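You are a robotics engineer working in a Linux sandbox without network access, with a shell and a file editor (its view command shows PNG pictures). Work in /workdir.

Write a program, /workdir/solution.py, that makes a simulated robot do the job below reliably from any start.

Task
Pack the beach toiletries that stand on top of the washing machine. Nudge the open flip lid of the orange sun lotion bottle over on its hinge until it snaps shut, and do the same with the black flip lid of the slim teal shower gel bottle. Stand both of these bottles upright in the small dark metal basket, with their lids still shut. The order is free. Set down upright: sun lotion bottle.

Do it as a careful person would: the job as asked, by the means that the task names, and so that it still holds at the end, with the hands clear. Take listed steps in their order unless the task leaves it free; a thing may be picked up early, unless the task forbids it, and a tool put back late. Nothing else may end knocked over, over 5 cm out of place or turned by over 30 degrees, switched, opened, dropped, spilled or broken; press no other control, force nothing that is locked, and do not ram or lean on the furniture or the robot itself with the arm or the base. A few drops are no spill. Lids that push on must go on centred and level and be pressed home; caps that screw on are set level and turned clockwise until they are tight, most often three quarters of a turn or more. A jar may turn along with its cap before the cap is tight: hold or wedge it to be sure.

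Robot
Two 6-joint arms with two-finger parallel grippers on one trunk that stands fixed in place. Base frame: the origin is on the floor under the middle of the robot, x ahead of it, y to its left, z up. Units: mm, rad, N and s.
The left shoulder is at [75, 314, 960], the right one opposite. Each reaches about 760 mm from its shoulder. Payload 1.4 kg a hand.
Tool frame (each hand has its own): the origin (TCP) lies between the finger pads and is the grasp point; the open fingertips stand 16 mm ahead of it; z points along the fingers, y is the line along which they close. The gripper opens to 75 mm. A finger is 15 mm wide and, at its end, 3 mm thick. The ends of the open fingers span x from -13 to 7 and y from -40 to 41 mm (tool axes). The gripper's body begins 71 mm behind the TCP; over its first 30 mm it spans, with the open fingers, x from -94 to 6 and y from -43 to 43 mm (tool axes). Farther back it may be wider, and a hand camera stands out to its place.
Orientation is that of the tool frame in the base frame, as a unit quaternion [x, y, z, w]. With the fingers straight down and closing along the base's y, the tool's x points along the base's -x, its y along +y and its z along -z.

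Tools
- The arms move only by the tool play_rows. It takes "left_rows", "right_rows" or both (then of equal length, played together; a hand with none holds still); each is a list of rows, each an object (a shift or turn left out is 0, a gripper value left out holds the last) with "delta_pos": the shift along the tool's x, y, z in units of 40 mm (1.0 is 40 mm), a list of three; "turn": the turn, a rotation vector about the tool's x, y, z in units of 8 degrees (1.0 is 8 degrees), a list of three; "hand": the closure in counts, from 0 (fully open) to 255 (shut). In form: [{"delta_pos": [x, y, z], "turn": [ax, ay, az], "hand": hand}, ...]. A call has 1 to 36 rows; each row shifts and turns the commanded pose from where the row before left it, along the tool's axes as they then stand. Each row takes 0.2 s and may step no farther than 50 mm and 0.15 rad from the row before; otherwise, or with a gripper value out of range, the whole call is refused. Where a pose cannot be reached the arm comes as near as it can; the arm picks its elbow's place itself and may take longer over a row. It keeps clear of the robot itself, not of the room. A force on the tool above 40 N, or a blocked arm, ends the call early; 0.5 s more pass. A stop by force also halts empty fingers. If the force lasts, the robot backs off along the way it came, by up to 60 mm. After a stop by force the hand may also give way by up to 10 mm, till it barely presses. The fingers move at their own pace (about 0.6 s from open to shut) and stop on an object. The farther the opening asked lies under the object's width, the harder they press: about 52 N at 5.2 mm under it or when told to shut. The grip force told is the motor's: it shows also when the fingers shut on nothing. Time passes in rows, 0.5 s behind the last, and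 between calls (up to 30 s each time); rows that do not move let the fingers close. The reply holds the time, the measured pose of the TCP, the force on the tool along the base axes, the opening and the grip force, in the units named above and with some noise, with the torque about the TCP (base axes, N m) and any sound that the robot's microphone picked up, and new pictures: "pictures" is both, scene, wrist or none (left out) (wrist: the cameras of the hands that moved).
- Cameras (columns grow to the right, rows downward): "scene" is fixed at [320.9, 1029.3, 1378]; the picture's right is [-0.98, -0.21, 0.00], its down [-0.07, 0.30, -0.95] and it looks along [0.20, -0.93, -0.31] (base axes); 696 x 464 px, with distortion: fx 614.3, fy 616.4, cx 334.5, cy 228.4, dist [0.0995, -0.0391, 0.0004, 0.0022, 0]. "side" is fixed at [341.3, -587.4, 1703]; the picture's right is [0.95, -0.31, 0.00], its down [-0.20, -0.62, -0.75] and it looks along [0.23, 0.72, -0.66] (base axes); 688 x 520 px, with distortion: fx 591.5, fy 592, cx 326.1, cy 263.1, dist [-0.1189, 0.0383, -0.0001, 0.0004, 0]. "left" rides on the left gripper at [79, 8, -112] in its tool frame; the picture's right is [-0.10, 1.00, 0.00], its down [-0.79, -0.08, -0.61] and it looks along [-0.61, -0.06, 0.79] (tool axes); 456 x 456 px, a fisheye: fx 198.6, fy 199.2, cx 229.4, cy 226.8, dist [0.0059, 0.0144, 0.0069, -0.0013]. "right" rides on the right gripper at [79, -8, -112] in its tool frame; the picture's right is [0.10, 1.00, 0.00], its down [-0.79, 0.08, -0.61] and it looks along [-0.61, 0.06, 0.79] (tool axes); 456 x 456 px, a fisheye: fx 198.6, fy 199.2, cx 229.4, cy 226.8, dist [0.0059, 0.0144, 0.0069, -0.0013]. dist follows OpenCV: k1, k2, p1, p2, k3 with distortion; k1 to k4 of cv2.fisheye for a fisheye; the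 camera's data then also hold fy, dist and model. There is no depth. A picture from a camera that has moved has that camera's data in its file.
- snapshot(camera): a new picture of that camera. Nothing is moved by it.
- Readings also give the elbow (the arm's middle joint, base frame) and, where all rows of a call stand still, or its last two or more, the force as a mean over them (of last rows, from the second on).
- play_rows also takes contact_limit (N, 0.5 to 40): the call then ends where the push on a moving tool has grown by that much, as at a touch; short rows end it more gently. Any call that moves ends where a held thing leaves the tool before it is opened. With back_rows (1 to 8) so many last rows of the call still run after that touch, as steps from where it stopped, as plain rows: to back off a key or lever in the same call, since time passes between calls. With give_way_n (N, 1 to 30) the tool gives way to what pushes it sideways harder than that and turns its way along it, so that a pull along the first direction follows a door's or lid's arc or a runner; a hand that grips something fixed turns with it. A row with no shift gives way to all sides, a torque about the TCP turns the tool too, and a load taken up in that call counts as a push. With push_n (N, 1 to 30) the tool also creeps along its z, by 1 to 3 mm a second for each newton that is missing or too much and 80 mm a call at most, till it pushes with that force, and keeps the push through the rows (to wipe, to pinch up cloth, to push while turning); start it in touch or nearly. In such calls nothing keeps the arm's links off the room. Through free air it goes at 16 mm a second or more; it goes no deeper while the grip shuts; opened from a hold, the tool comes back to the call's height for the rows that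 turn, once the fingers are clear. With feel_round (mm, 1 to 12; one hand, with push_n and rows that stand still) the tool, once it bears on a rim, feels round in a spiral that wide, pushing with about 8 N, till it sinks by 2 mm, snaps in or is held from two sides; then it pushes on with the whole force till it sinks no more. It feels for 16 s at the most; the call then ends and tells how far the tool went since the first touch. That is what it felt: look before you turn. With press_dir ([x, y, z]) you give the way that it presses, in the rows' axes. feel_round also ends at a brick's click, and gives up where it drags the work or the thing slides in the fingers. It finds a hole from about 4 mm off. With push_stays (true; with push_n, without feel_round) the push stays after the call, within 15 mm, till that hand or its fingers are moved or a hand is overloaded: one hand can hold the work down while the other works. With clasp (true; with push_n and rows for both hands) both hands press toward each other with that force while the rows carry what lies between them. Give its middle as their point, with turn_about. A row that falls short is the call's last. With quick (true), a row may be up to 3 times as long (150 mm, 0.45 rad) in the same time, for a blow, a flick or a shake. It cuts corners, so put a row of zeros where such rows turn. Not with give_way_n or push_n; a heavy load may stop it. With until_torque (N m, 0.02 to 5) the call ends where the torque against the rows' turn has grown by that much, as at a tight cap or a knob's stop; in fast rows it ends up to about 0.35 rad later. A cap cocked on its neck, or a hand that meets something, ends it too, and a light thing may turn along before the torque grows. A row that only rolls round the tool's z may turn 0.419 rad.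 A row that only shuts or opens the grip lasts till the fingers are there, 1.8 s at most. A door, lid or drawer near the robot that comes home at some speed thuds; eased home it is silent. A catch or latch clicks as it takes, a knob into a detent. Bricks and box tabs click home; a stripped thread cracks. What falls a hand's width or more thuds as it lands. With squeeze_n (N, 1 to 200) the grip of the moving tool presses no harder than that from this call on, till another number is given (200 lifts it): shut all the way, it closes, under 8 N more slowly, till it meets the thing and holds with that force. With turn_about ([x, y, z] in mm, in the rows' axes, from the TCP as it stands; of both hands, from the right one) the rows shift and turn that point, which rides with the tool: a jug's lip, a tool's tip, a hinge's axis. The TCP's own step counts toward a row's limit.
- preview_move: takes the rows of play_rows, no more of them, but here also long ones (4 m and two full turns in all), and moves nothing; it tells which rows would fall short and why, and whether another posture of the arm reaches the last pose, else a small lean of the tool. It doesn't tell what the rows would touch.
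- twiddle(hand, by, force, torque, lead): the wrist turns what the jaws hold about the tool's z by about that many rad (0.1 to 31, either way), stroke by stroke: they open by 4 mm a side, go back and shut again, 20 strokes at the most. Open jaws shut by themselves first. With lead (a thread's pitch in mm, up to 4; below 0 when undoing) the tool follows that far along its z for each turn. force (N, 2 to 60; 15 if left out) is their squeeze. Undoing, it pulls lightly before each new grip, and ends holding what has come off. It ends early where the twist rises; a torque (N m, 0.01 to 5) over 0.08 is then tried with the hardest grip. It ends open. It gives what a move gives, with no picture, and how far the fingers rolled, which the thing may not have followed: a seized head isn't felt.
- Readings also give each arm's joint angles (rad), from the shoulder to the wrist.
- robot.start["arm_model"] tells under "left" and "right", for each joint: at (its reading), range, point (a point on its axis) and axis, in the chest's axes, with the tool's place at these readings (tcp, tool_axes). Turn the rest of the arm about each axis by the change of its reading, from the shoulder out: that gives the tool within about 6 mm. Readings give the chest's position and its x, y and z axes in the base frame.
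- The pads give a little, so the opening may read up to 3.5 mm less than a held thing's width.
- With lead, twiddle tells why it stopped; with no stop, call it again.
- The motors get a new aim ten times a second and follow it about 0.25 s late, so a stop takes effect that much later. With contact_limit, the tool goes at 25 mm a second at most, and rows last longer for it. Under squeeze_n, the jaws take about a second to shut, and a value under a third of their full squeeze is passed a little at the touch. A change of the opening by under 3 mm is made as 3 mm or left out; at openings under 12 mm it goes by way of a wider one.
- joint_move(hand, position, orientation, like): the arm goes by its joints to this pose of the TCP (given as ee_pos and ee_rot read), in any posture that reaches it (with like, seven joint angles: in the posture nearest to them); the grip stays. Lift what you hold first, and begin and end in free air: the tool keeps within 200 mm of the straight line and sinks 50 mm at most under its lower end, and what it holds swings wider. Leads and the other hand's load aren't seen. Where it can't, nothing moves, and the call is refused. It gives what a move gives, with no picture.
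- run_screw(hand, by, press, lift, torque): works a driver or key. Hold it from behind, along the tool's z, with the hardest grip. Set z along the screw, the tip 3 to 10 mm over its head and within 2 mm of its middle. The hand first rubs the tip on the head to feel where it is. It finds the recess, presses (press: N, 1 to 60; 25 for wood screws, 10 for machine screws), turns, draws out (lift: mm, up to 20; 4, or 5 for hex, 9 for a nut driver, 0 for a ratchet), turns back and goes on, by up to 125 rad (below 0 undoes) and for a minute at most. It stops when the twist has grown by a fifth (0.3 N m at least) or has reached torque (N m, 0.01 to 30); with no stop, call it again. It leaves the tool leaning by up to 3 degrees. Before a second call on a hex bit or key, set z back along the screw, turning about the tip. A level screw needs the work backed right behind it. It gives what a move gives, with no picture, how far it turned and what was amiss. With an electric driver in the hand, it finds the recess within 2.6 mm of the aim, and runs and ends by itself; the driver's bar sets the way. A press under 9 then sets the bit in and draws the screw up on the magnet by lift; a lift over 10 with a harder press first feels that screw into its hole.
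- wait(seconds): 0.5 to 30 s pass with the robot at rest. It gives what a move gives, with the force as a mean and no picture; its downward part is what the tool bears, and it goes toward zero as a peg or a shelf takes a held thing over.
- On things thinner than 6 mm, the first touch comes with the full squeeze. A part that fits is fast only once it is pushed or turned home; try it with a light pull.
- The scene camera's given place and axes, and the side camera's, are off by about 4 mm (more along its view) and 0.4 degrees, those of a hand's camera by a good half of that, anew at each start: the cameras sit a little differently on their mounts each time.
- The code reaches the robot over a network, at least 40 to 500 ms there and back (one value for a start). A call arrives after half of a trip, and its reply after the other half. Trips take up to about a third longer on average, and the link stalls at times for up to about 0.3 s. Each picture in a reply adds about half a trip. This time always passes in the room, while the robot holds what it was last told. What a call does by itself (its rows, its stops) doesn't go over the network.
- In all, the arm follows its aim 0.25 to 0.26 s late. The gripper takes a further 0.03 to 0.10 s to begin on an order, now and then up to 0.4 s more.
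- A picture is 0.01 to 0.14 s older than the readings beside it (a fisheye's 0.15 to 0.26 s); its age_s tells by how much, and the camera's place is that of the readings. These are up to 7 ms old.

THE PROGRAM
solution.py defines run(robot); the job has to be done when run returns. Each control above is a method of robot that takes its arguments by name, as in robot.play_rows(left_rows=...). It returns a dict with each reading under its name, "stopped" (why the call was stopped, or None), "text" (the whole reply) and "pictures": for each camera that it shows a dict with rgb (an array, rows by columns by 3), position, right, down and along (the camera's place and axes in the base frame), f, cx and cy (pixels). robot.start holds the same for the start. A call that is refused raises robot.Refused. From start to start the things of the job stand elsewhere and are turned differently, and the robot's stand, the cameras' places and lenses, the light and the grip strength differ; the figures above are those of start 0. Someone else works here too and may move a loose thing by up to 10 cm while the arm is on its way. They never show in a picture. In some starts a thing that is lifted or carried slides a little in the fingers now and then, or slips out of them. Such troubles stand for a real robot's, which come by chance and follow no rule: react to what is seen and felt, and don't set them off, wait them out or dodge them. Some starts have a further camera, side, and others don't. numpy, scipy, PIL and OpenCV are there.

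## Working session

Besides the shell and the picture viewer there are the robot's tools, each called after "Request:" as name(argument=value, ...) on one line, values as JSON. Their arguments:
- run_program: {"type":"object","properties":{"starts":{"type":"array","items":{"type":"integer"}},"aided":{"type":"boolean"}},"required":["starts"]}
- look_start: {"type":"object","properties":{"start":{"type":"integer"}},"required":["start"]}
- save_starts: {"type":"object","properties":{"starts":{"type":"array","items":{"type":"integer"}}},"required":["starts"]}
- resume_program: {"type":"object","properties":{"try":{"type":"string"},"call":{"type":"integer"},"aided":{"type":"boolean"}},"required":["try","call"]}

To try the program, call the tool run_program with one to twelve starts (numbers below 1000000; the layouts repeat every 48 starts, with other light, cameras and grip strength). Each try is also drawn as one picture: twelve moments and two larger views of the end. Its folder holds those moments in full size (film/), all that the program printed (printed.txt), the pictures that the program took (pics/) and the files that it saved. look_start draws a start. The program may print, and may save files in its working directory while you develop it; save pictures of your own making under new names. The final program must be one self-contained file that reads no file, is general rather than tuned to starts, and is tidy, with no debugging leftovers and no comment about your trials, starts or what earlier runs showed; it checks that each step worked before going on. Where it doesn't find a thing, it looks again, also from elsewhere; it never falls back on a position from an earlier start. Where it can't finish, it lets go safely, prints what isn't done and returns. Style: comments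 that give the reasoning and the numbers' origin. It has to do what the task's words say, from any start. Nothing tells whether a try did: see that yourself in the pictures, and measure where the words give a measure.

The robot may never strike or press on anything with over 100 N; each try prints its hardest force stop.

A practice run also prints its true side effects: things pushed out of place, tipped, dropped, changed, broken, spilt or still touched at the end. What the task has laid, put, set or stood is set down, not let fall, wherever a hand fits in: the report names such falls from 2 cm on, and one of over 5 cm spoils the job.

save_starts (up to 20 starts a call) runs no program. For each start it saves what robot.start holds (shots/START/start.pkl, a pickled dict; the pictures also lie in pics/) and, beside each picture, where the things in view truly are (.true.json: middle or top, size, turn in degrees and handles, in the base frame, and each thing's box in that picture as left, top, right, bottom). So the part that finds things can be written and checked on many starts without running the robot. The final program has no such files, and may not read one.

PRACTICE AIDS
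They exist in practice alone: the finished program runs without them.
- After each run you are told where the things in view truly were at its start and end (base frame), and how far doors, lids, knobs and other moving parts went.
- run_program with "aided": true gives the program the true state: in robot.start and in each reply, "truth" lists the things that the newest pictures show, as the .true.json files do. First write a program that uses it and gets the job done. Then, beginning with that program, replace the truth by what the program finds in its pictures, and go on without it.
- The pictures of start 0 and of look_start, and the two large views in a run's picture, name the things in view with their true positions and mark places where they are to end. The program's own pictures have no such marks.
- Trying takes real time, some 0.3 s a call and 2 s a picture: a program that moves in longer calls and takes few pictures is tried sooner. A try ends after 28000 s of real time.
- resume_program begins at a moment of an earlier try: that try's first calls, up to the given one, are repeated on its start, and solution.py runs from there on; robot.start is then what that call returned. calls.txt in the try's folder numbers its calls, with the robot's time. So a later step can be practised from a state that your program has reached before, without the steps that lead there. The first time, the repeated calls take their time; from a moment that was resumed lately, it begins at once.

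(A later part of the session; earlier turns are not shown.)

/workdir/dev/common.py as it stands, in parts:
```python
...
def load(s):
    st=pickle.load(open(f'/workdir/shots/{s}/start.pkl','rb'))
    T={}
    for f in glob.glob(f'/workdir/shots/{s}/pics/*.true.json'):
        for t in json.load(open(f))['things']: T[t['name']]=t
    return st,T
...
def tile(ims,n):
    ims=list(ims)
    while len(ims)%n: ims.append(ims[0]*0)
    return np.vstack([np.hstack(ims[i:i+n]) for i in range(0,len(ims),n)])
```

Request:
run_program(starts=[4], aided=true)

```text
start 4: the program ran to its end; ended at 82 s after 56 calls; force stops 0; side effects: sun lotion bottle tipped; picture: runs/005_start4/film.png
truly, at the start (base frame, mm): orange sun lotion bottle flip lid middle [597.0, 161.0, 1016.0], turned to 80.0 degrees (shut 0.0, open 150.0); teal shower gel bottle flip lid middle [664.0, -152.0, 1036.0], turned to 80.0 degrees (shut 0.0, open 150.0); sun lotion bottle middle [599.0, 175.0, 926.0], turned 173.0 degrees; top basket top [596.0, 35.0, 854.0], turned -100.0 degrees; shower gel bottle middle [650.0, -156.0, 936.0], turned -72.0 degrees; washing machine start button middle [494.0, -225.0, 760.0], slid to -0.0 (shut 0.0, open 2.0); tumble dryer water tank middle [548.0, -412.0, 768.0], slid to 0.0 (shut 0.0, open 200.0); washing machine soap drawer middle [577.0, 216.0, 770.0], slid to 0.0 (shut 0.0, open 200.0); washing machine power button middle [494.0, -120.0, 760.0], slid to -0.0 (shut 0.0, open 2.0); washing machine program dial middle [486.0, 35.0, 776.0], turned to 0.0 degrees (shut 0.0, open 315.0); tumble dryer program dial middle [466.0, -595.0, 776.0], turned to 0.0 degrees (shut 0.0, open 315.0); wire basket middle [596.0, 35.0, 902.0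], turned -100.0 degrees; laundry liquid bottle middle [780.0, 200.0, 950.0], turned -90.0 degrees; laundry liquid bottle cap middle [780.0, 200.0, 1043.0], turned -90.0 degrees; t-shirt middle [767.0, -554.0, 880.0], its own corners [[713.0, -399.0, 858.0], [829.0, -392.0, 855.0], [685.0, -499.0, 856.0], [851.0, -496.0, 861.0]], 26% lying open
truly, at the end (base frame, mm): orange sun lotion bottle flip lid middle [606.0, 368.0, 872.0], turned to 72.1 degrees (shut 0.0, open 150.0); teal shower gel bottle flip lid middle [653.0, -155.0, 1032.0], turned to 29.9 degrees (shut 0.0, open 150.0); sun lotion bottle middle [598.0, 278.0, 866.0], turned 175.0 degrees; top basket top [596.0, 35.0, 854.0], turned -100.0 degrees; shower gel bottle middle [650.0, -156.0, 936.0], turned -72.0 degrees; washing machine start button middle [494.0, -225.0, 760.0], slid to -0.0 (shut 0.0, open 2.0); washing machine soap drawer middle [577.0, 216.0, 770.0], slid to 0.0 (shut 0.0, open 200.0); tumble dryer water tank middle [548.0, -412.0, 768.0], slid to 0.0 (shut 0.0, open 200.0); laundry liquid bottle cap middle [780.0, 200.0, 1043.0], turned -90.0 degrees; wire basket middle [596.0, 35.0, 902.0], turned -100.0 degrees; washing machine power button middle [494.0, -120.0, 760.0], slid to -0.0 (shut 0.0, open 2.0); washing machine program dial middle [486.0, 35.0, 776.0], turned to 0.0 degrees (shut 0.0, open 315.0); laundry liquid bottle middle [780.0, 200.0, 950.0], turned -90.0 degrees
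truly, parts that move: orange sun lotion bottle flip lid turns from 0 (shut) to 150 (open) degrees: 80 at the start, 72.1 to 80 on the way, 72.1 at the end; teal shower gel bottle flip lid turns from 0 (shut) to 150 (open) degrees: 80 at the start, 8 to 80.3 on the way, 29.9 at the end; washing machine start button slides from 0 (shut) to 2 (open) mm: -0 at the start, -0 to -0 on the way, -0 at the end; tumble dryer water tank slides from 0 (shut) to 200 (open) mm: 0 at the start, 0 to 0 on the way, 0 at the end; washing machine soap drawer slides from 0 (shut) to 200 (open) mm: 0 at the start, 0 to 0 on the way, 0 at the end; washing machine power button slides from 0 (shut) to 2 (open) mm: -0 at the start, -0 to -0 on the way, -0 at the end; washing machine program dial turns from 0 (shut) to 315 (open) degrees: 0 at the start, 0 to 0 on the way, 0 at the end; tumble dryer program dial turns from 0 (shut) to 315 (open) degrees: 0 at the start, 0 to 0 on the way, 0 at the end
6.0] 94 175.0 [] None
-10 tip s -1.9 z -4.4 F [0.5 0.  1.8] lid 72.1 b [598.0, 278.0, 866.0] 94 175.0 [] None
-15 tip s -2.1 z -8.0 F [ 1.1 -0.1  2.7] lid 72.1 b [598.0, 278.0, 866.0] 94 175.0 [] None
-20 tip s -2.2 z -12.6 F [ 0.4 -0.1  2.1] lid 72.1 b [598.0, 278.0, 866.0] 94 175.0 [] None
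-25 tip s -2.0 z -18.0 F [ 0.3 -1.9  2.4] lid 72.1 b [598.0, 278.0, 866.0] 94 175.0 [] None
up tip s -0.9 z 49.2 F [-0.4 -0.1 -1.7] lid 72.1 b [598.0, 278.0, 866.0] 94 175.0 [] None
start tip s 27.2 z 19.6 F [7.8 1.2 3.2] lid 80.2 b [650.0, -156.0, 936.0] 0 -72.0 [] None
32 tip s 18.8 z 18.7 F [12.   2.2  4.9] lid 63.2 b [650.0, -156.0, 936.0] 0 -72.0 [] None
28 tip s 13.4 z 16.2 F [8.9 1.8 2.2] lid 51.4 b [650.0, -156.0, 936.0] 0 -72.0 [] None
24 tip s 8.1 z 13.9 F [8.1 1.2 2.5] lid 38.2 b [650.0, -156.0, 936.0] 0 -72.0 [] None
20 tip s 4.2 z 14.0 F [8.7 1.9 3.3] lid 33.0 b [650.0, -156.0, 936.0] 0 -72.0 [] None
16 tip s 0.5 z 15.0 F [11.3  2.9  4.1] lid 30.0 b [650.0, -156.0, 936.0] 0 -72.0 [] None
12 tip s -4.2 z 14.9 F [5.9 1.7 2.2] lid 24.3 b [650.0, -156.0, 936.0] 0 -72.0 [] None
8 tip s -7.3 z 14.7 F [7.2 1.  2.5] lid 22.1 b [650.0, -156.0, 936.0] 0 -72.0 [] None
4 tip s -11.8 z 14.2 F [11.1  2.3  3.6] lid 21.9 b [650.0, -156.0, 936.0] 0 -72.0 [] None
0 tip s -16.0 z 14.2 F [6.7 1.4 1.9] lid 19.9 b [650.0, -156.0, 936.0] 0 -72.0 [] None
-3 tip s -19.5 z 14.1 F [6.  1.5 1.9] lid 19.9 b [650.0, -156.0, 936.0] 0 -72.0 [] None
18 tip s -19.6 z 10.0 F [5.3 1.  2.3] lid 19.9 b [650.0, -156.0, 936.0] 0 -72.0 [] None
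14 tip s -19.8 z 6.0 F [5.8 1.3 1.9] lid 19.9 b [650.0, -156.0, 936.0] 0 -72.0 [] None
10 tip s -19.7 z 3.3 F [4.5 1.  2.3] lid 16.4 b [650.0, -156.0, 936.0] 0 -72.0 [] None
6 tip s -19.4 z 0.6 F [6.  1.  1.5] lid 10.1 b [651.0, -156.0, 936.0] 1 -72.0 [] None
2 tip s -18.2 z -1.7 F [6.7 1.5 1.9] lid 8.0 b [652.0, -155.0, 936.0] 1 -72.0 [] None
-2 tip s -18.5 z -5.4 F [6.6 0.7 2.9] lid 8.1 b [652.0, -155.0, 936.0] 2 -72.0 [] None
-6 tip s -19.9 z -11.5 F [4.5 0.9 1.8] lid 8.1 b [650.0, -156.0, 936.0] 0 -72.0 [] None
-10 tip s -18.5 z -13.1 F [6.1 2.  2.4] lid 8.1 b [651.0, -156.0, 936.0] 1 -72.0 [] None
-15 tip s -18.6 z -15.9 F [5.6 2.1 2.8] lid 8.1 b [651.0, -156.0, 936.0] 1 -72.0 [] None
-20 tip s -20.1 z -22.1 F [ 0.4 -0.1  1.2] lid 8.1 b [651.0, -156.0, 936.0] 0 -72.0 [] None
-25 tip s -20.8 z -26.0 F [7.6 1.8 1.8] lid 8.1 b [650.0, -156.0, 936.0] 0 -72.0 [] None
up tip s -20.8 z 64.6 F [-6.2 -2.2 -4.1] lid 29.9 b [650.0, -156.0, 936.0] 0 -72.0 [] None
```

```bash
cd /workdir; d=$(ls -d runs/* | tail -1); grep -v '^left_\|^right_\|^chest' $d/printed.txt | cut -c1-200; ls $d/pics | grep png | tr '\n' ' '
```

```text
start tip s 41.8 z 26.9 F [ 0.7 -0.5  2.1] lid 80.0 b [599.0, 175.0, 926.0] 0 173.0 [] None
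32 tip s 36.8 z 24.4 F [ 1.1 -0.9  1.5] lid 80.0 b [599.0, 175.0, 926.0] 0 173.0 [] None
28 tip s 30.6 z 23.2 F [ 0.6 -0.9  1.2] lid 80.0 b [599.0, 175.0, 926.0] 0 173.0 [] None
24 tip s 26.6 z 22.6 F [ 2.4 -2.   2.1] lid 80.0 b [599.0, 175.0, 926.0] 0 173.0 [] None
20 tip s 22.3 z 22.0 F [ 1.1 -1.3  0.4] lid 80.0 b [599.0, 175.0, 926.0] 0 173.0 [] None
16 tip s 20.4 z 21.5 F [ 3.1 -1.9  2. ] lid 79.7 b [599.0, 175.0, 926.0] 0 173.0 [] None
12 tip s 15.9 z 21.0 F [ 4.6 -1.   2.5] lid 78.5 b [600.0, 177.0, 926.0] 2 173.0 [] None
8 tip s 11.6 z 21.2 F [ 4.9 -2.7  1.7] lid 78.1 b [600.0, 179.0, 926.0] 3 173.0 [] None
4 tip s 6.8 z 20.3 F [ 1.  -0.9 -0.1] lid 77.1 b [600.0, 182.0, 927.0] 5 173.0 [] None
0 tip s 1.5 z 18.7 F [ 4.9 -2.1  0.7] lid 75.7 b [600.0, 184.0, 927.0] 7 173.0 [] None
-3 tip s 0.2 z 18.7 F [ 4.6 -1.   2.1] lid 75.6 b [600.0, 185.0, 927.0] 7 173.0 [] None
18 tip s -0.2 z 15.0 F [ 4.4 -2.1  1.8] lid 74.5 b [600.0, 186.0, 927.0] 8 173.0 [] None
14 tip s -0.7 z 12.1 F [ 4.4 -1.1  1.8] lid 74.0 b [599.0, 187.0, 927.0] 9 173.0 [] None
10 tip s -0.6 z 10.3 F [ 3.2 -1.   2.2] lid 73.8 b [599.0, 188.0, 927.0] 9 173.0 [] None
6 tip s -0.5 z 8.1 F [ 1.7 -1.2  2.9] lid 73.7 b [599.0, 188.0, 927.0] 10 173.0 [] None
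2 tip s -1.4 z 5.8 F [ 1.5 -1.3  1.2] lid 73.6 b [599.0, 189.0, 927.0] 11 173.0 [] None
-2 tip s -1.5 z 0.2 F [ 1.3 -0.5  1.9] lid 73.6 b [599.0, 198.0, 926.0] 18 173.0 [] None
-6 tip s -1.9 z -1.8 F [ 0.9 -1.4  2.2] lid 72.1 b [598.0, 278.0, 866.0] 94 175.0 [] None
-10 tip s -1.9 z -4.4 F [0.5 0.  1.8] lid 72.1 b [598.0, 278.0, 866.0] 94 175.0 [] None
-15 tip s -2.1 z -8.0 F [ 1.1 -0.1  2.7] lid 72.1 b [598.0, 278.0, 866.0] 94 175.0 [] None
-20 tip s -2.2 z -12.6 F [ 0.4 -0.1  2.1] lid 72.1 b [598.0, 278.0, 866.0] 94 175.0 [] None
-25 tip s -2.0 z -18.0 F [ 0.3 -1.9  2.4] lid 72.1 b [598.0, 278.0, 866.0] 94 175.0 [] None
up tip s -0.9 z 49.2 F [-0.4 -0.1 -1.7] lid 72.1 b [598.0, 278.0, 866.0] 94 175.0 [] None
start tip s 27.2 z 19.6 F [7.8 1.2 3.2] lid 80.2 b [650.0, -156.0, 936.0] 0 -72.0 [] None
32 tip s 18.8 z 18.7 F [12.   2.2  4.9] lid 63.2 b [650.0, -156.0, 936.0] 0 -72.0 [] None
28 tip s 13.4 z 16.2 F [8.9 1.8 2.2] lid 51.4 b [650.0, -156.0, 936.0] 0 -72.0 [] None
24 tip s 8.1 z 13.9 F [8.1 1.2 2.5] lid 38.2 b [650.0, -156.0, 936.0] 0 -72.0 [] None
20 tip s 4.2 z 14.0 F [8.7 1.9 3.3] lid 33.0 b [650.0, -156.0, 936.0] 0 -72.0 [] None
16 tip s 0.5 z 15.0 F [11.3  2.9  4.1] lid 30.0 b [650.0, -156.0, 936.0] 0 -72.0 [] None
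12 tip s -4.2 z 14.9 F [5.9 1.7 2.2] lid 24.3 b [650.0, -156.0, 936.0] 0 -72.0 [] None
8 tip s -7.3 z 14.7 F [7.2 1.  2.5] lid 22.1 b [650.0, -156.0, 936.0] 0 -72.0 [] None
4 tip s -11.8 z 14.2 F [11.1  2.3  3.6] lid 21.9 b [650.0, -156.0, 936.0] 0 -72.0 [] None
0 tip s -16.0 z 14.2 F [6.7 1.4 1.9] lid 19.9 b [650.0, -156.0, 936.0] 0 -72.0 [] None
-3 tip s -19.5 z 14.1 F [6.  1.5 1.9] lid 19.9 b [650.0, -156.0, 936.0] 0 -72.0 [] None
18 tip s -19.6 z 10.0 F [5.3 1.  2.3] lid 19.9 b [650.0, -156.0, 936.0] 0 -72.0 [] None
14 tip s -19.8 z 6.0 F [5.8 1.3 1.9] lid 19.9 b [650.0, -156.0, 936.0] 0 -72.0 [] None
10 tip s -19.7 z 3.3 F [4.5 1.  2.3] lid 16.4 b [650.0, -156.0, 936.0] 0 -72.0 [] None
6 tip s -19.4 z 0.6 F [6.  1.  1.5] lid 10.1 b [651.0, -156.0, 936.0] 1 -72.0 [] None
2 tip s -18.2 z -1.7 F [6.7 1.5 1.9] lid 8.0 b [652.0, -155.0, 936.0] 1 -72.0 [] None
-2 tip s -18.5 z -5.4 F [6.6 0.7 2.9] lid 8.1 b [652.0, -155.0, 936.0] 2 -72.0 [] None
-6 tip s -19.9 z -11.5 F [4.5 0.9 1.8] lid 8.1 b [650.0, -156.0, 936.0] 0 -72.0 [] None
-10 tip s -18.5 z -13.1 F [6.1 2.  2.4] lid 8.1 b [651.0, -156.0, 936.0] 1 -72.0 [] None
-15 tip s -18.6 z -15.9 F [5.6 2.1 2.8] lid 8.1 b [651.0, -156.0, 936.0] 1 -72.0 [] None
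-20 tip s -20.1 z -22.1 F [ 0.4 -0.1  1.2] lid 8.1 b [651.0, -156.0, 936.0] 0 -72.0 [] None
-25 tip s -20.8 z -26.0 F [7.6 1.8 1.8] lid 8.1 b [650.0, -156.0, 936.0] 0 -72.0 [] None
up tip s -20.8 z 64.6 F [-6.2 -2.2 -4.1] lid 29.9 b [650.0, -156.0, 936.0] 0 -72.0 [] None
000_left.png 000_right.png 000_scene.png 000_side.png 006_left.png 011_left.png 015_left.png 018_left.png 022_left.png 026_left.png 032_left.png 034_left.png 040_right.png 045_right.png 048_right.png 052_right.png 055_right.png 059_right.png 065_right.png 068_right.png 
```

```bash
cd /workdir; cat > dev/z2.py <<'E'
from common import *
for s in range(36):
    st,T=load(s)
    d=T.get('washing machine program dial')
    if d is None: print(s,None); continue
    o=np.array(d['pivot'])[:2]
    print(s,d['axis'],o,'O',np.array(T['sun lotion bottle']['centre'])[:2]-o,'G',np.array(T['shower gel bottle']['centre'])[:2]-o,'B',np.array(T['top basket']['top'])[:2]-o, [ (k,v.get('centre')) for k,v in T.items() if 'flip' not in k and 'machine' not in k and 'dryer' not in k and k not in('sun lotion bottle','shower gel bottle','top basket')])
E
cd dev; python3 z2.py
cat > vis.py <<'E'
import numpy as np, cv2
from scipy.spatial.transform import Rotation

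def unit(v):
    v = np.asarray(v, float)
    return v / np.linalg.norm(v, axis=-1, keepdims=True)
def rot(v): return Rotation.from_rotvec(v).as_matrix()
def rotvec(R): return Rotation.from_matrix(R).as_rotvec()

class View:
    def __init__(self, pic):
        self.rgb = np.asarray(pic["rgb"])
        self.pos = np.array(pic["position"], float)
        u, _, vt = np.linalg.svd(np.array([pic["right"], pic["down"], pic["along"]], float).T)
        self.R = u @ vt
        self.f = np.array([pic["f"], pic.get("fy", pic["f"])])
        self.c = np.array([pic["cx"], pic["cy"]])
        self.dist = np.r_[pic.get("dist", []), np.zeros(5)][:5]
        self.fisheye = pic.get("model") == "fisheye"
    def pixels(self, q):
        k = self.dist
        if self.fisheye:
            r = np.hypot(q[..., 0], q[..., 1]) + 1e-9
            t = np.arctan2(r, q[..., 2]); t2 = t * t
            t = t * (1 + t2 * (k[0] + t2 * (k[1] + t2 * (k[2] + t2 * k[3]))))
            return self.c + self.f * q[..., :2] * (t / r)[..., None]
        z = np.maximum(q[..., 2], 1e-6)
        x, y = np.clip(q[..., 0] / z, -1.1, 1.1), np.clip(q[..., 1] / z, -1.1, 1.1)
        r2 = x * x + y * y
        g = 1 + r2 * (k[0] + r2 * (k[1] + r2 * k[4]))
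        return self.c + self.f * np.stack([x * g + 2 * k[2] * x * y + k[3] * (r2 + 2 * x * x),
                                           y * g + k[2] * (r2 + 2 * y * y) + 2 * k[3] * x * y], -1)
    def project(self, P):
        return self.pixels((np.asarray(P, float) - self.pos) @ self.R)

def sample(img, uv):
    uv=np.asarray(uv,np.float32)
    flat=uv.reshape(-1,2); n=len(flat); pad=-n%512
    flat=np.vstack([flat,np.zeros((pad,2),np.float32)]).reshape(-1,512,2)
    out=cv2.remap(img,flat,None,cv2.INTER_LINEAR)
    return out.reshape(n+pad,*img.shape[2:])[:n].reshape(uv.shape[:-1]+img.shape[2:])

def room_lines(v, free):
    grey = cv2.cvtColor(v.rgb, cv2.COLOR_RGB2GRAY)
    f, half = 260.0, 200
    gy, gx = np.mgrid[-half:half + 1, -half:half + 1]
    grid = np.stack([gx / f, gy / f, np.ones_like(gx)], -1)
    lsd = cv2.createLineSegmentDetector(cv2.LSD_REFINE_STD, 0.8, 0.6, 1.0)
    A, B = [], []
    for ax, ay in ((0, 0), (0.5, 0.6), (0.5, -0.6), (-0.5, 0.65), (-0.5, -0.65)):
        Q = rot([ax, ay, 0])
        uv = v.pixels(grid @ Q.T).astype(np.float32)
        seg = lsd.detect(cv2.remap(grey, uv, None, cv2.INTER_CUBIC))[0]
        if seg is None: continue
        seg = (seg.reshape(-1, 2, 2) - half) / f
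        ends = unit(np.concatenate([seg, np.ones((len(seg), 2, 1))], -1)) @ Q.T
        A.append(ends[:, 0]); B.append(ends[:, 1])
    A, B = np.vstack(A), np.vstack(B)
    keep = np.linalg.norm(A - B, axis=1) > 0.07
    for t in (0.1, 0.5, 0.9):
        keep &= sample(free, v.pixels(A + t * (B - A))) > 0.5
    return A[keep], B[keep]

def level(v, free, R0=None, dbg=None):
    A, B = room_lines(v, free)
    length = np.linalg.norm(A - B, axis=1); n = unit(np.cross(A, B)); mid = unit(A + B)
    R = v.R.copy() if R0 is None else R0.copy()
    sig = 0.002 + 0.0012 / length
    for width in (0.08, 0.06, 0.04, 0.03, 0.02, 0.012, 0.006, 0, 0, 0, 0):
        N, M = n @ R.T, mid @ R.T
        lever = np.sqrt(np.maximum(1 - M * M, 0.05))
        ang = N / lever
        k = np.abs(ang).argmin(1); i = np.arange(len(k))
        e = ang[i, k]
        Jm = np.cross(N, np.eye(3)[k]) / lever[i, k, None]
        s2 = sig ** 2 + width ** 2
        w = 1 / s2 / (1 + e * e / (2 * s2)) ** 2 * (length/0.15 if width else 1)
        H = (Jm * w[:, None]).T @ Jm + np.eye(3) * 100
        R = rot(-np.linalg.solve(H, Jm.T @ (w * e))) @ R
    if dbg is not None:
        for a,b,kk,ee,s in zip(A,B,k,e,sig):
            p=v.pixels(a+np.linspace(0,1,8)[:,None]*(b-a))
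            col=[(0,0,255),(0,255,0),(255,0,0)][kk] if abs(ee)<2*s else (0,255,255)
            cv2.polylines(dbg,[(p*16).astype(np.int32)],False,col,1,cv2.LINE_AA,4)
    return R, np.degrees(np.sqrt(np.diag(np.linalg.inv(H))))
E
cat > z3.py <<'E'
from common import *
from vis import *
import time
log=pickle.load(open('../runs/004_start4/log.pkl','rb'))
ims=[]
for d in log[1:]:
    v=View(d['pictures'][d['hand']])
    g=v.rgb.max(2)
    n,lab=cv2.connectedComponents((cv2.GaussianBlur(g,(0,0),1.5)<45).astype('uint8'))
    m=(lab==lab[400,228])|(lab==lab[2,2])
    free=1-cv2.dilate(m.astype(np.float32),np.ones((11,11)))
    dbg=np.ascontiguousarray(v.rgb[:,:,::-1])
    t=time.time();R,sd=level(v,free,dbg=dbg);t=time.time()-t
    h=d['hand']
    Rt=Rotation.from_quat(d[h+'_ee_rot']).as_matrix()
    w=rotvec(R@v.R.T)
    print(h,np.degrees(w).round(2),'tool',np.degrees(Rt.T@w).round(2),sd.round(2),np.round(d[h+'_joint angles'],2),round(t,2))
    ims.append(dbg[::-1,::-1])
cv2.imwrite('m1.png',tile([ims[i] for i in (0,3,6,7,14,17)],3))
E
python3 z3.py
```

```text
0 [1.0, 0.0, 0.0] [546.  85.] O [ 47. 268.] G [ 121. -267.] B [127.  39.] []
1 [1.0, 0.0, 0.0] [496. -15.] O [ 25. 213.] G [ 117. -271.] B [107.  14.] [('wire basket', [603.0, -1.0, 902.0]), ('laundry liquid bottle', [780.0, 150.0, 950.0]), ('laundry liquid bottle cap', [780.0, 150.0, 1043.0])]
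2 [1.0, 0.0, 0.0] [496.  85.] O [186. 263.] G [  88. -220.] B [96. 11.] [('wire basket', [592.0, 96.0, 902.0]), ('laundry liquid bottle', [780.0, 250.0, 950.0]), ('laundry liquid bottle cap', [780.0, 250.0, 1043.0]), ('t-shirt', [767.0, -504.0, 880.0])]
3 [1.0, 0.0, 0.0] [496.  85.] O [ 66. 210.] G [  21. -202.] B [91. 14.] [('wire basket', [587.0, 99.0, 902.0]), ('t-shirt', [767.0, -504.0, 880.0])]
4 [1.0, 0.0, 0.0] [496.  35.] O [103. 140.] G [ 154. -191.] B [100.   0.] [('wire basket', [596.0, 35.0, 902.0]), ('laundry liquid bottle', [780.0, 200.0, 950.0]), ('laundry liquid bottle cap', [780.0, 200.0, 1043.0]), ('t-shirt', [767.0, -554.0, 880.0])]
5 [1.0, 0.0, 0.0] [496.  35.] O [161. 241.] G [  42. -201.] B [110.  12.] [('wire basket', [606.0, 47.0, 902.0]), ('laundry liquid bottle', [780.0, 200.0, 950.0]), ('laundry liquid bottle cap', [780.0, 200.0, 1043.0]), ('t-shirt', [767.0, -554.0, 880.0])]
6 [1.0, 0.0, 0.0] [496.  85.] O [172. 150.] G [ 197. -274.] B [ 94. -38.] [('wire basket', [590.0, 47.0, 902.0]), ('laundry liquid bottle', [780.0, 250.0, 950.0]), ('laundry liquid bottle cap', [780.0, 250.0, 1043.0]), ('t-shirt', [767.0, -504.0, 880.0])]
7 [1.0, 0.0, 0.0] [546. -15.] O [ 63. 189.] G [  76. -239.] B [103. -16.] [('wire basket', [649.0, -31.0, 902.0])]
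8 [1.0, 0.0, 0.0] [496. -15.] O [178. 247.] G [ 204. -146.] B [94. 31.] [('wire basket', [590.0, 16.0, 902.0]), ('laundry liquid bottle', [780.0, 150.0, 950.0]), ('laundry liquid bottle cap', [780.0, 150.0, 1043.0])]
9 [1.0, 0.0, 0.0] [496.  85.] O [134. 252.] G [ 213. -208.] B [99. 39.] [('wire basket', [595.0, 124.0, 902.0]), ('laundry liquid bottle', [780.0, 250.0, 950.0]), ('t-shirt', [767.0, -504.0, 880.0]), ('laundry liquid bottle cap', [780.0, 250.0, 1043.0])]
10 [1.0, 0.0, 0.0] [496.  85.] O [ 63. 243.] G [ 100. -167.] B [98. 52.] [('wire basket', [594.0, 137.0, 902.0]), ('t-shirt', [767.0, -504.0, 880.0])]
11 [1.0, 0.0, 0.0] [496.  35.] O [104. 203.] G [ 200. -260.] B [ 96. -32.] [('wire basket', [592.0, 3.0, 902.0]), ('laundry liquid bottle', [780.0, 200.0, 950.0]), ('laundry liquid bottle cap', [780.0, 200.0, 1043.0]), ('t-shirt', [767.0, -554.0, 880.0])]
12 [1.0, 0.0, 0.0] [496. -15.] O [ 79. 219.] G [ 135. -199.] B [89. 56.] [('wire basket', [585.0, 41.0, 902.0]), ('laundry liquid bottle', [780.0, 150.0, 950.0]), ('laundry liquid bottle cap', [780.0, 150.0, 1043.0])]
13 [1.0, 0.0, 0.0] [546.  35.] O [154. 122.] G [  35. -251.] B [149. -77.] [('wire basket', [695.0, -42.0, 902.0]), ('laundry liquid bottle', [830.0, 200.0, 950.0])]
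14 [1.0, 0.0, 0.0] [496.  35.] O [ 65. 213.] G [  41. -192.] B [99. -8.] [('wire basket', [595.0, 27.0, 902.0]), ('laundry liquid bottle', [780.0, 200.0, 950.0]), ('laundry liquid bottle cap', [780.0, 200.0, 1043.0]), ('t-shirt', [767.0, -554.0, 880.0])]
15 [1.0, 0.0, 0.0] [496. -15.] O [ 32. 206.] G [  76. -133.] B [88. 23.] [('wire basket', [584.0, 8.0, 902.0]), ('laundry liquid bottle', [780.0, 150.0, 950.0]), ('laundry liquid bottle cap', [780.0, 150.0, 1043.0])]
16 [1.0, 0.0, 0.0] [496. -15.] O [ 52. 176.] G [  25. -173.] B [100. -19.] [('wire basket', [596.0, -34.0, 902.0]), ('laundry liquid bottle', [780.0, 150.0, 950.0]), ('laundry liquid bottle cap', [780.0, 150.0, 1043.0])]
17 [1.0, 0.0, 0.0] [546. -15.] O [177. 250.] G [  36. -145.] B [114.  55.] [('wire basket', [660.0, 40.0, 902.0])]
18 [1.0, 0.0, 0.0] [546.  85.] O [ 36. 225.] G [ 176. -198.] B [80. 72.] []
19 [1.0, 0.0, 0.0] [496.  35.] O [132. 166.] G [  85. -158.] B [113.   6.] [('wire basket', [609.0, 41.0, 902.0]), ('laundry liquid bottle', [780.0, 200.0, 950.0]), ('laundry liquid bottle cap', [780.0, 200.0, 1043.0]), ('t-shirt', [767.0, -554.0, 880.0])]
20 [1.0, 0.0, 0.0] [496. -15.] O [240. 259.] G [  81. -237.] B [96.  1.] [('wire basket', [592.0, -14.0, 902.0]), ('laundry liquid bottle', [780.0, 150.0, 950.0]), ('laundry liquid bottle cap', [780.0, 150.0, 1043.0])]
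21 [1.0, 0.0, 0.0] [546.  35.] O [124. 155.] G [  79. -252.] B [ 87. -66.] [('wire basket', [633.0, -31.0, 902.0]), ('laundry liquid bottle', [830.0, 200.0, 950.0])]
22 [1.0, 0.0, 0.0] [496.  35.] O [184. 216.] G [ 186. -243.] B [108.  59.] [('wire basket', [604.0, 94.0, 902.0]), ('laundry liquid bottle', [780.0, 200.0, 950.0]), ('laundry liquid bottle cap', [780.0, 200.0, 1043.0]), ('t-shirt', [767.0, -554.0, 880.0])]
23 [1.0, 0.0, 0.0] [496.  35.] O [199. 179.] G [ 144. -256.] B [ 97. -24.] [('wire basket', [593.0, 11.0, 902.0]), ('laundry liquid bottle', [780.0, 200.0, 950.0]), ('laundry liquid bottle cap', [780.0, 200.0, 1043.0]), ('t-shirt', [767.0, -554.0, 880.0])]
24 [1.0, 0.0, 0.0] [546.  35.] O [151. 260.] G [ 101. -271.] B [105.  35.] [('wire basket', [651.0, 70.0, 902.0]), ('laundry liquid bottle', [830.0, 200.0, 950.0])]
25 [1.0, 0.0, 0.0] [496. -15.] O [244. 264.] G [ 175. -246.] B [ 89. -19.] [('wire basket', [585.0, -34.0, 902.0]), ('laundry liquid bottle', [780.0, 150.0, 950.0]), ('laundry liquid bottle cap', [780.0, 150.0, 1043.0])]
26 [1.0, 0.0, 0.0] [496. -15.] O [ 93. 143.] G [ 164. -245.] B [103. -14.] [('wire basket', [599.0, -29.0, 902.0]), ('laundry liquid bottle', [780.0, 150.0, 950.0]), ('laundry liquid bottle cap', [780.0, 150.0, 1043.0])]
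27 [1.0, 0.0, 0.0] [496.  35.] O [ 68. 168.] G [  34. -218.] B [122. -46.] [('wire basket', [618.0, -11.0, 902.0]), ('laundry liquid bottle', [780.0, 200.0, 950.0]), ('laundry liquid bottle cap', [780.0, 200.0, 1043.0]), ('t-shirt', [767.0, -554.0, 880.0])]
28 [1.0, 0.0, 0.0] [496.  35.] O [ 74. 238.] G [ 191. -223.] B [122. -85.] [('wire basket', [618.0, -50.0, 902.0]), ('laundry liquid bottle', [780.0, 200.0, 950.0]), ('laundry liquid bottle cap', [780.0, 200.0, 1043.0]), ('t-shirt', [767.0, -554.0, 880.0])]
29 [1.0, 0.0, 0.0] [496.  35.] O [ 30. 201.] G [ 169. -219.] B [101. -16.] [('wire basket', [597.0, 19.0, 902.0]), ('laundry liquid bottle', [780.0, 200.0, 950.0]), ('laundry liquid bottle cap', [780.0, 200.0, 1043.0]), ('t-shirt', [767.0, -554.0, 880.0])]
30 [1.0, 0.0, 0.0] [496. -15.] O [ 64. 256.] G [ 184. -222.] B [103. -46.] [('wire basket', [599.0, -61.0, 902.0]), ('laundry liquid bottle', [780.0, 150.0, 950.0]), ('laundry liquid bottle cap', [780.0, 150.0, 1043.0])]
31 [1.0, 0.0, 0.0] [546.  35.] O [184. 185.] G [ 158. -208.] B [99. 10.] [('wire basket', [645.0, 45.0, 902.0]), ('laundry liquid bottle', [830.0, 200.0, 950.0])]
32 [1.0, 0.0, 0.0] [546. -15.] O [101. 229.] G [ 107. -125.] B [139.  -6.] [('wire basket', [685.0, -22.0, 902.0])]
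33 [1.0, 0.0, 0.0] [496.  35.] O [ 46. 157.] G [  87. -152.] B [118.  19.] [('wire basket', [614.0, 54.0, 902.0]), ('laundry liquid bottle', [780.0, 200.0, 950.0]), ('laundry liquid bottle cap', [780.0, 200.0, 1043.0]), ('t-shirt', [767.0, -554.0, 880.0])]
34 [1.0, 0.0, 0.0] [496. -15.] O [242. 261.] G [  95. -267.] B [115. -68.] [('wire basket', [611.0, -83.0, 902.0]), ('laundry liquid bottle', [780.0, 150.0, 950.0]), ('laundry liquid bottle cap', [780.0, 150.0, 1043.0])]
35 [1.0, 0.0, 0.0] [496.  35.] O [116. 275.] G [ 214. -166.] B [111.  72.] [('wire basket', [607.0, 107.0, 902.0]), ('laundry liquid bottle', [780.0, 200.0, 950.0]), ('laundry liquid bottle cap', [780.0, 200.0, 1043.0]), ('t-shirt', [767.0, -554.0, 880.0])]
left [ 2.71 -0.26 -1.61] tool [-0.03  0.33  3.14] [0.06 0.14 0.08] [ 0.22 -0.25  0.    2.05  0.31  1.57  0.  ] 0.19
left [ 2.78 -0.13 -1.68] tool [0.04 0.48 3.21] [0.06 0.1  0.1 ] [0.23 0.05 0.   1.78 0.28 1.58 0.  ] 0.16
left [ 2.8  -0.04 -1.79] tool [0.19 0.59 3.27] [0.06 0.09 0.11] [0.23 0.24 0.   1.56 0.29 1.58 0.  ] 0.14
left [ 2.69 -0.09 -1.74] tool [0.19 0.5  3.16] [0.07 0.09 0.12] [0.23 0.36 0.   1.44 0.3  1.58 0.  ] 0.17
left [ 2.22 -0.06 -2.3 ] tool [0.12 0.44 3.17] [0.07 0.1  0.09] [0.23 0.52 0.   0.99 0.84 1.57 0.  ] 0.21
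left [ 3.06  0.05 -1.18] tool [0.32 0.75 3.18] [0.06 0.08 0.07] [ 0.23  0.18  0.    1.77 -0.1   1.57  0.  ] 0.19
left [ 2.98  0.85 -1.66] tool [-0.09  0.23  3.51] [0.06 0.1  0.11] [0.36 0.36 0.   1.38 0.43 2.06 0.31] 0.16
left [ 2.06 -1.24 -1.7 ] tool [0.28 0.28 2.92] [0.09 0.12 0.07] [ 0.09  0.36  0.    1.37  0.43  1.09 -0.31] 0.15
left [ 1.86 -1.06 -1.56] tool [0.28 0.3  2.62] [0.08 0.13 0.1 ] [-0.06  0.08  0.    1.73  0.42  0.97 -0.41] 0.15
left [ 2.79 -0.07 -1.68] tool [0.33 0.48 3.2 ] [0.06 0.1  0.06] [ 0.29 -0.1   0.    1.94  0.26  1.62 -0.48] 0.15
left [ 2.74 -0.41 -1.66] tool [-0.08  0.2   3.22] [0.06 0.08 0.08] [ 0.16 -0.09  0.    1.93  0.26  1.52  0.48] 0.14
left [ 3.15  0.55 -1.75] tool [-0.09 -0.08  3.64] [0.06 0.1  0.09] [0.52 0.06 0.   1.73 0.44 2.18 0.43] 0.15
left [ 2.73 -0.15 -1.89] tool [0.22 0.46 3.29] [0.05 0.1  0.07] [ 0.23 -0.06  0.    2.13  0.04  1.58  0.01] 0.14
left [ 2.72 -0.34 -1.73] tool [0.1  0.28 3.23] [0.06 0.12 0.08] [ 0.24 -0.25  0.    2.06  0.3   1.58  0.01] 0.18
right [ 1.06 -1.8  -0.51] tool [ 0.12 -1.99  0.8 ] [0.06 0.09 0.08] [ 0.23 -0.06  0.    1.8   0.36  1.57  0.  ] 0.17
right [ 1.13 -1.83 -0.48] tool [ 0.08 -2.04  0.82] [0.07 0.08 0.11] [0.24 0.26 0.   1.45 0.38 1.57 0.  ] 0.15
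right [ 1.08 -1.68 -0.56] tool [ 0.16 -1.89  0.86] [0.06 0.08 0.09] [0.24 0.47 0.   1.15 0.46 1.57 0.  ] 0.17
right [ 1.06 -1.57 -0.52] tool [ 0.13 -1.77  0.84] [0.06 0.09 0.1 ] [0.24 0.61 0.   0.98 0.5  1.57 0.  ] 0.15
right [ 0.97 -1.48 -0.35] tool [ 0.18 -1.66  0.66] [0.07 0.08 0.11] [ 0.24  0.38  0.    1.44  0.02  1.57 -0.  ] 0.14
right [ 0.75 -1.48 -0.34] tool [ 0.46 -1.62 -0.11] [0.08 0.07 0.06] [ 0.12  0.63  0.    0.88  0.65  1.1  -0.3 ] 0.14
right [ 1.23 -1.56 -0.42] tool [-0.39 -1.3   1.51] [0.06 0.09 0.12] [0.36 0.63 0.   0.88 0.65 2.04 0.3 ] 0.14
right [ 1.33 -1.62 -0.45] tool [-0.43 -1.34  1.62] [0.06 0.11 0.09] [0.49 0.29 0.   1.39 0.55 2.15 0.39] 0.13
right [ 0.76 -1.78 -0.19] tool [-0.95 -1.65  0.37] [0.06 0.12 0.13] [0.18 0.11 0.   1.65 0.35 1.52 0.49] 0.13
right [ 1.16 -1.69 -0.41] tool [ 0.94 -1.67  0.83] [0.06 0.08 0.07] [ 0.3   0.11  0.    1.66  0.33  1.62 -0.49] 0.13
right [ 0.7  -1.76  0.93] tool [-0.52 -1.82 -0.94] [0.08 0.09 0.11] [-0.01  0.26  0.    1.42  0.53  0.99 -0.4 ] 0.13
right [ 1.02 -1.74 -0.38] tool [ 0.03 -1.93  0.69] [0.08 0.09 0.1 ] [ 0.24  0.13  0.    1.84  0.13  1.57 -0.  ] 0.15
right [ 1.06 -1.8  -0.37] tool [ 0.02 -2.    0.71] [0.07 0.08 0.09] [ 0.24 -0.03  0.    1.8   0.34  1.57  0.  ] 0.13
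```

View /workdir/dev/m1.png

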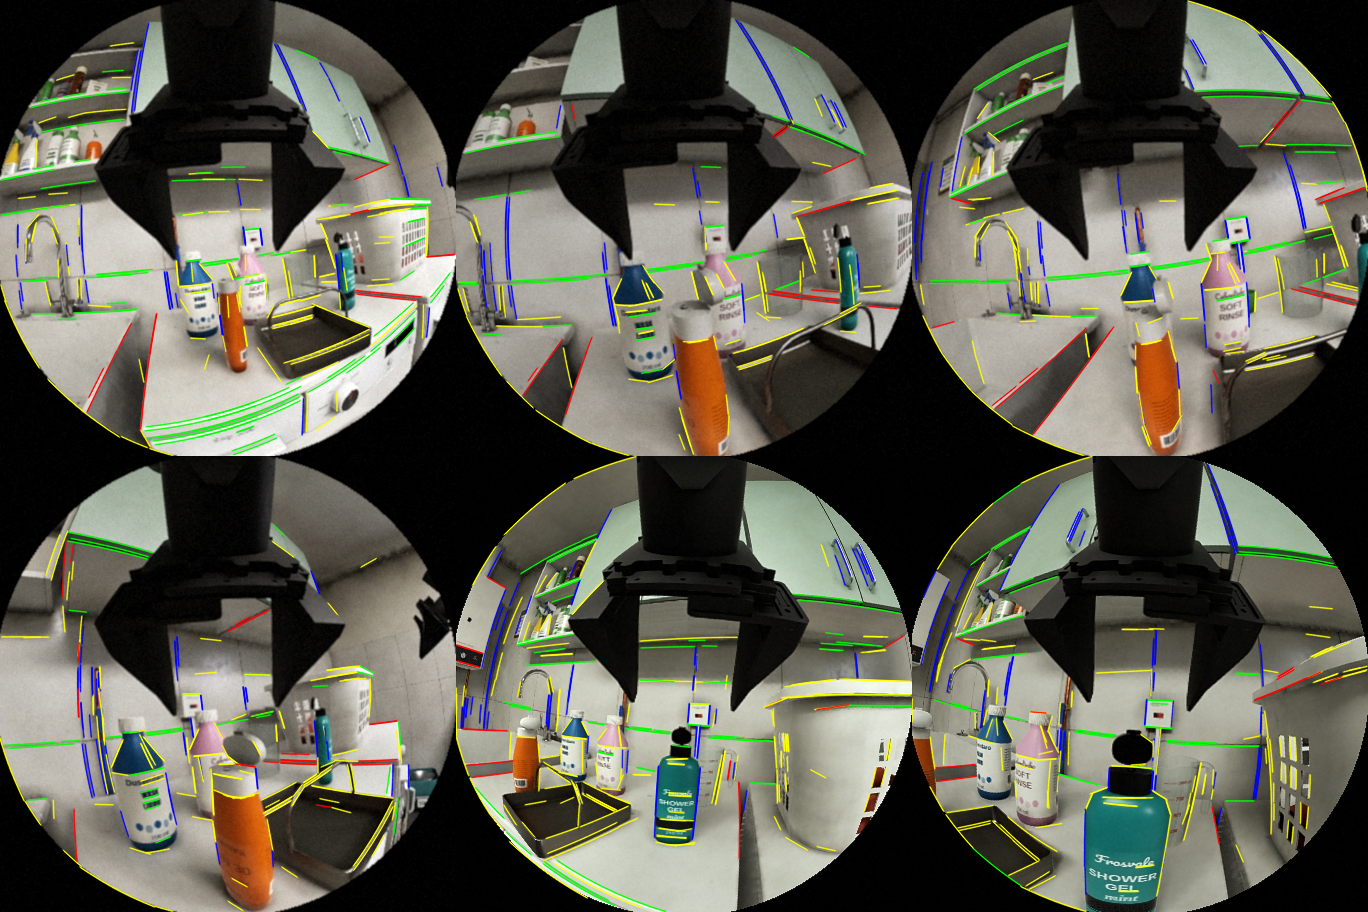

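```bash
cd /workdir/dev; cat > z4.py <<'E'
from common import *
from vis import *
def freemask(v):
    g=v.rgb.max(2)
    n,lab=cv2.connectedComponents((cv2.GaussianBlur(g,(0,0),1.5)<45).astype('uint8'))
    m=(lab==lab[400,228])|(lab==lab[2,2])
    yy,xx=np.mgrid[:456,:456]; m|=np.hypot(xx-v.c[0],yy-v.c[1])>222
    return 1-cv2.dilate(m.astype(np.float32),np.ones((9,9)))
def ortho(v,c,z0,z1,hw,k):
    d=unit([c[0]-v.pos[0],c[1]-v.pos[1],0]); r=np.cross(d,[0,0,1])
    zz,xx=np.mgrid[z1:z0:-1/k,-hw:hw:1/k]
    P=np.array([c[0],c[1],850])+xx[...,None]*r+zz[...,None]*np.array([0,0,1])
    im=cv2.remap(np.ascontiguousarray(v.rgb[:,:,::-1]),v.project(P).astype(np.float32),None,cv2.INTER_CUBIC)
    im=(255*(im/255.)**0.7).astype('uint8')
    for z in range(int(z0)//10*10+10,int(z1),10):
        y=int((z1-z)*k); cv2.line(im,(0,y),(12,y),(0,0,255)); cv2.putText(im,str(z),(14,y+4),0,0.35,(0,0,255))
    for x in range(-40,41,10): cv2.line(im,(int((x+hw)*k),0),(int((x+hw)*k),10),(0,0,255))
    return im
if __name__=='__main__':
    log=pickle.load(open('../runs/004_start4/log.pkl','rb'))
    ims=[]
    for i in (13,4,8,7,17,26):
        d=log[i]; v=View(d['pictures'][d['hand']]); v.R,_=level(v,freemask(v))
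        c=[599,175] if d['hand']=='left' else [650,-156]
        print(v.pos)
        ims.append(ortho(v,c,-25,220,42,4))
    cv2.imwrite('m1.png',np.hstack(ims))
E
python3 z4.py
```

```text
[349.1 239.4 987.4]
[ 465.5  212.4 1040.4]
[ 478.5  276.3 1049.4]
[ 443.4  152.9 1049.5]
[ 488.  -205.4 1069.6]
[ 403.2 -226.4 1007.4]
```

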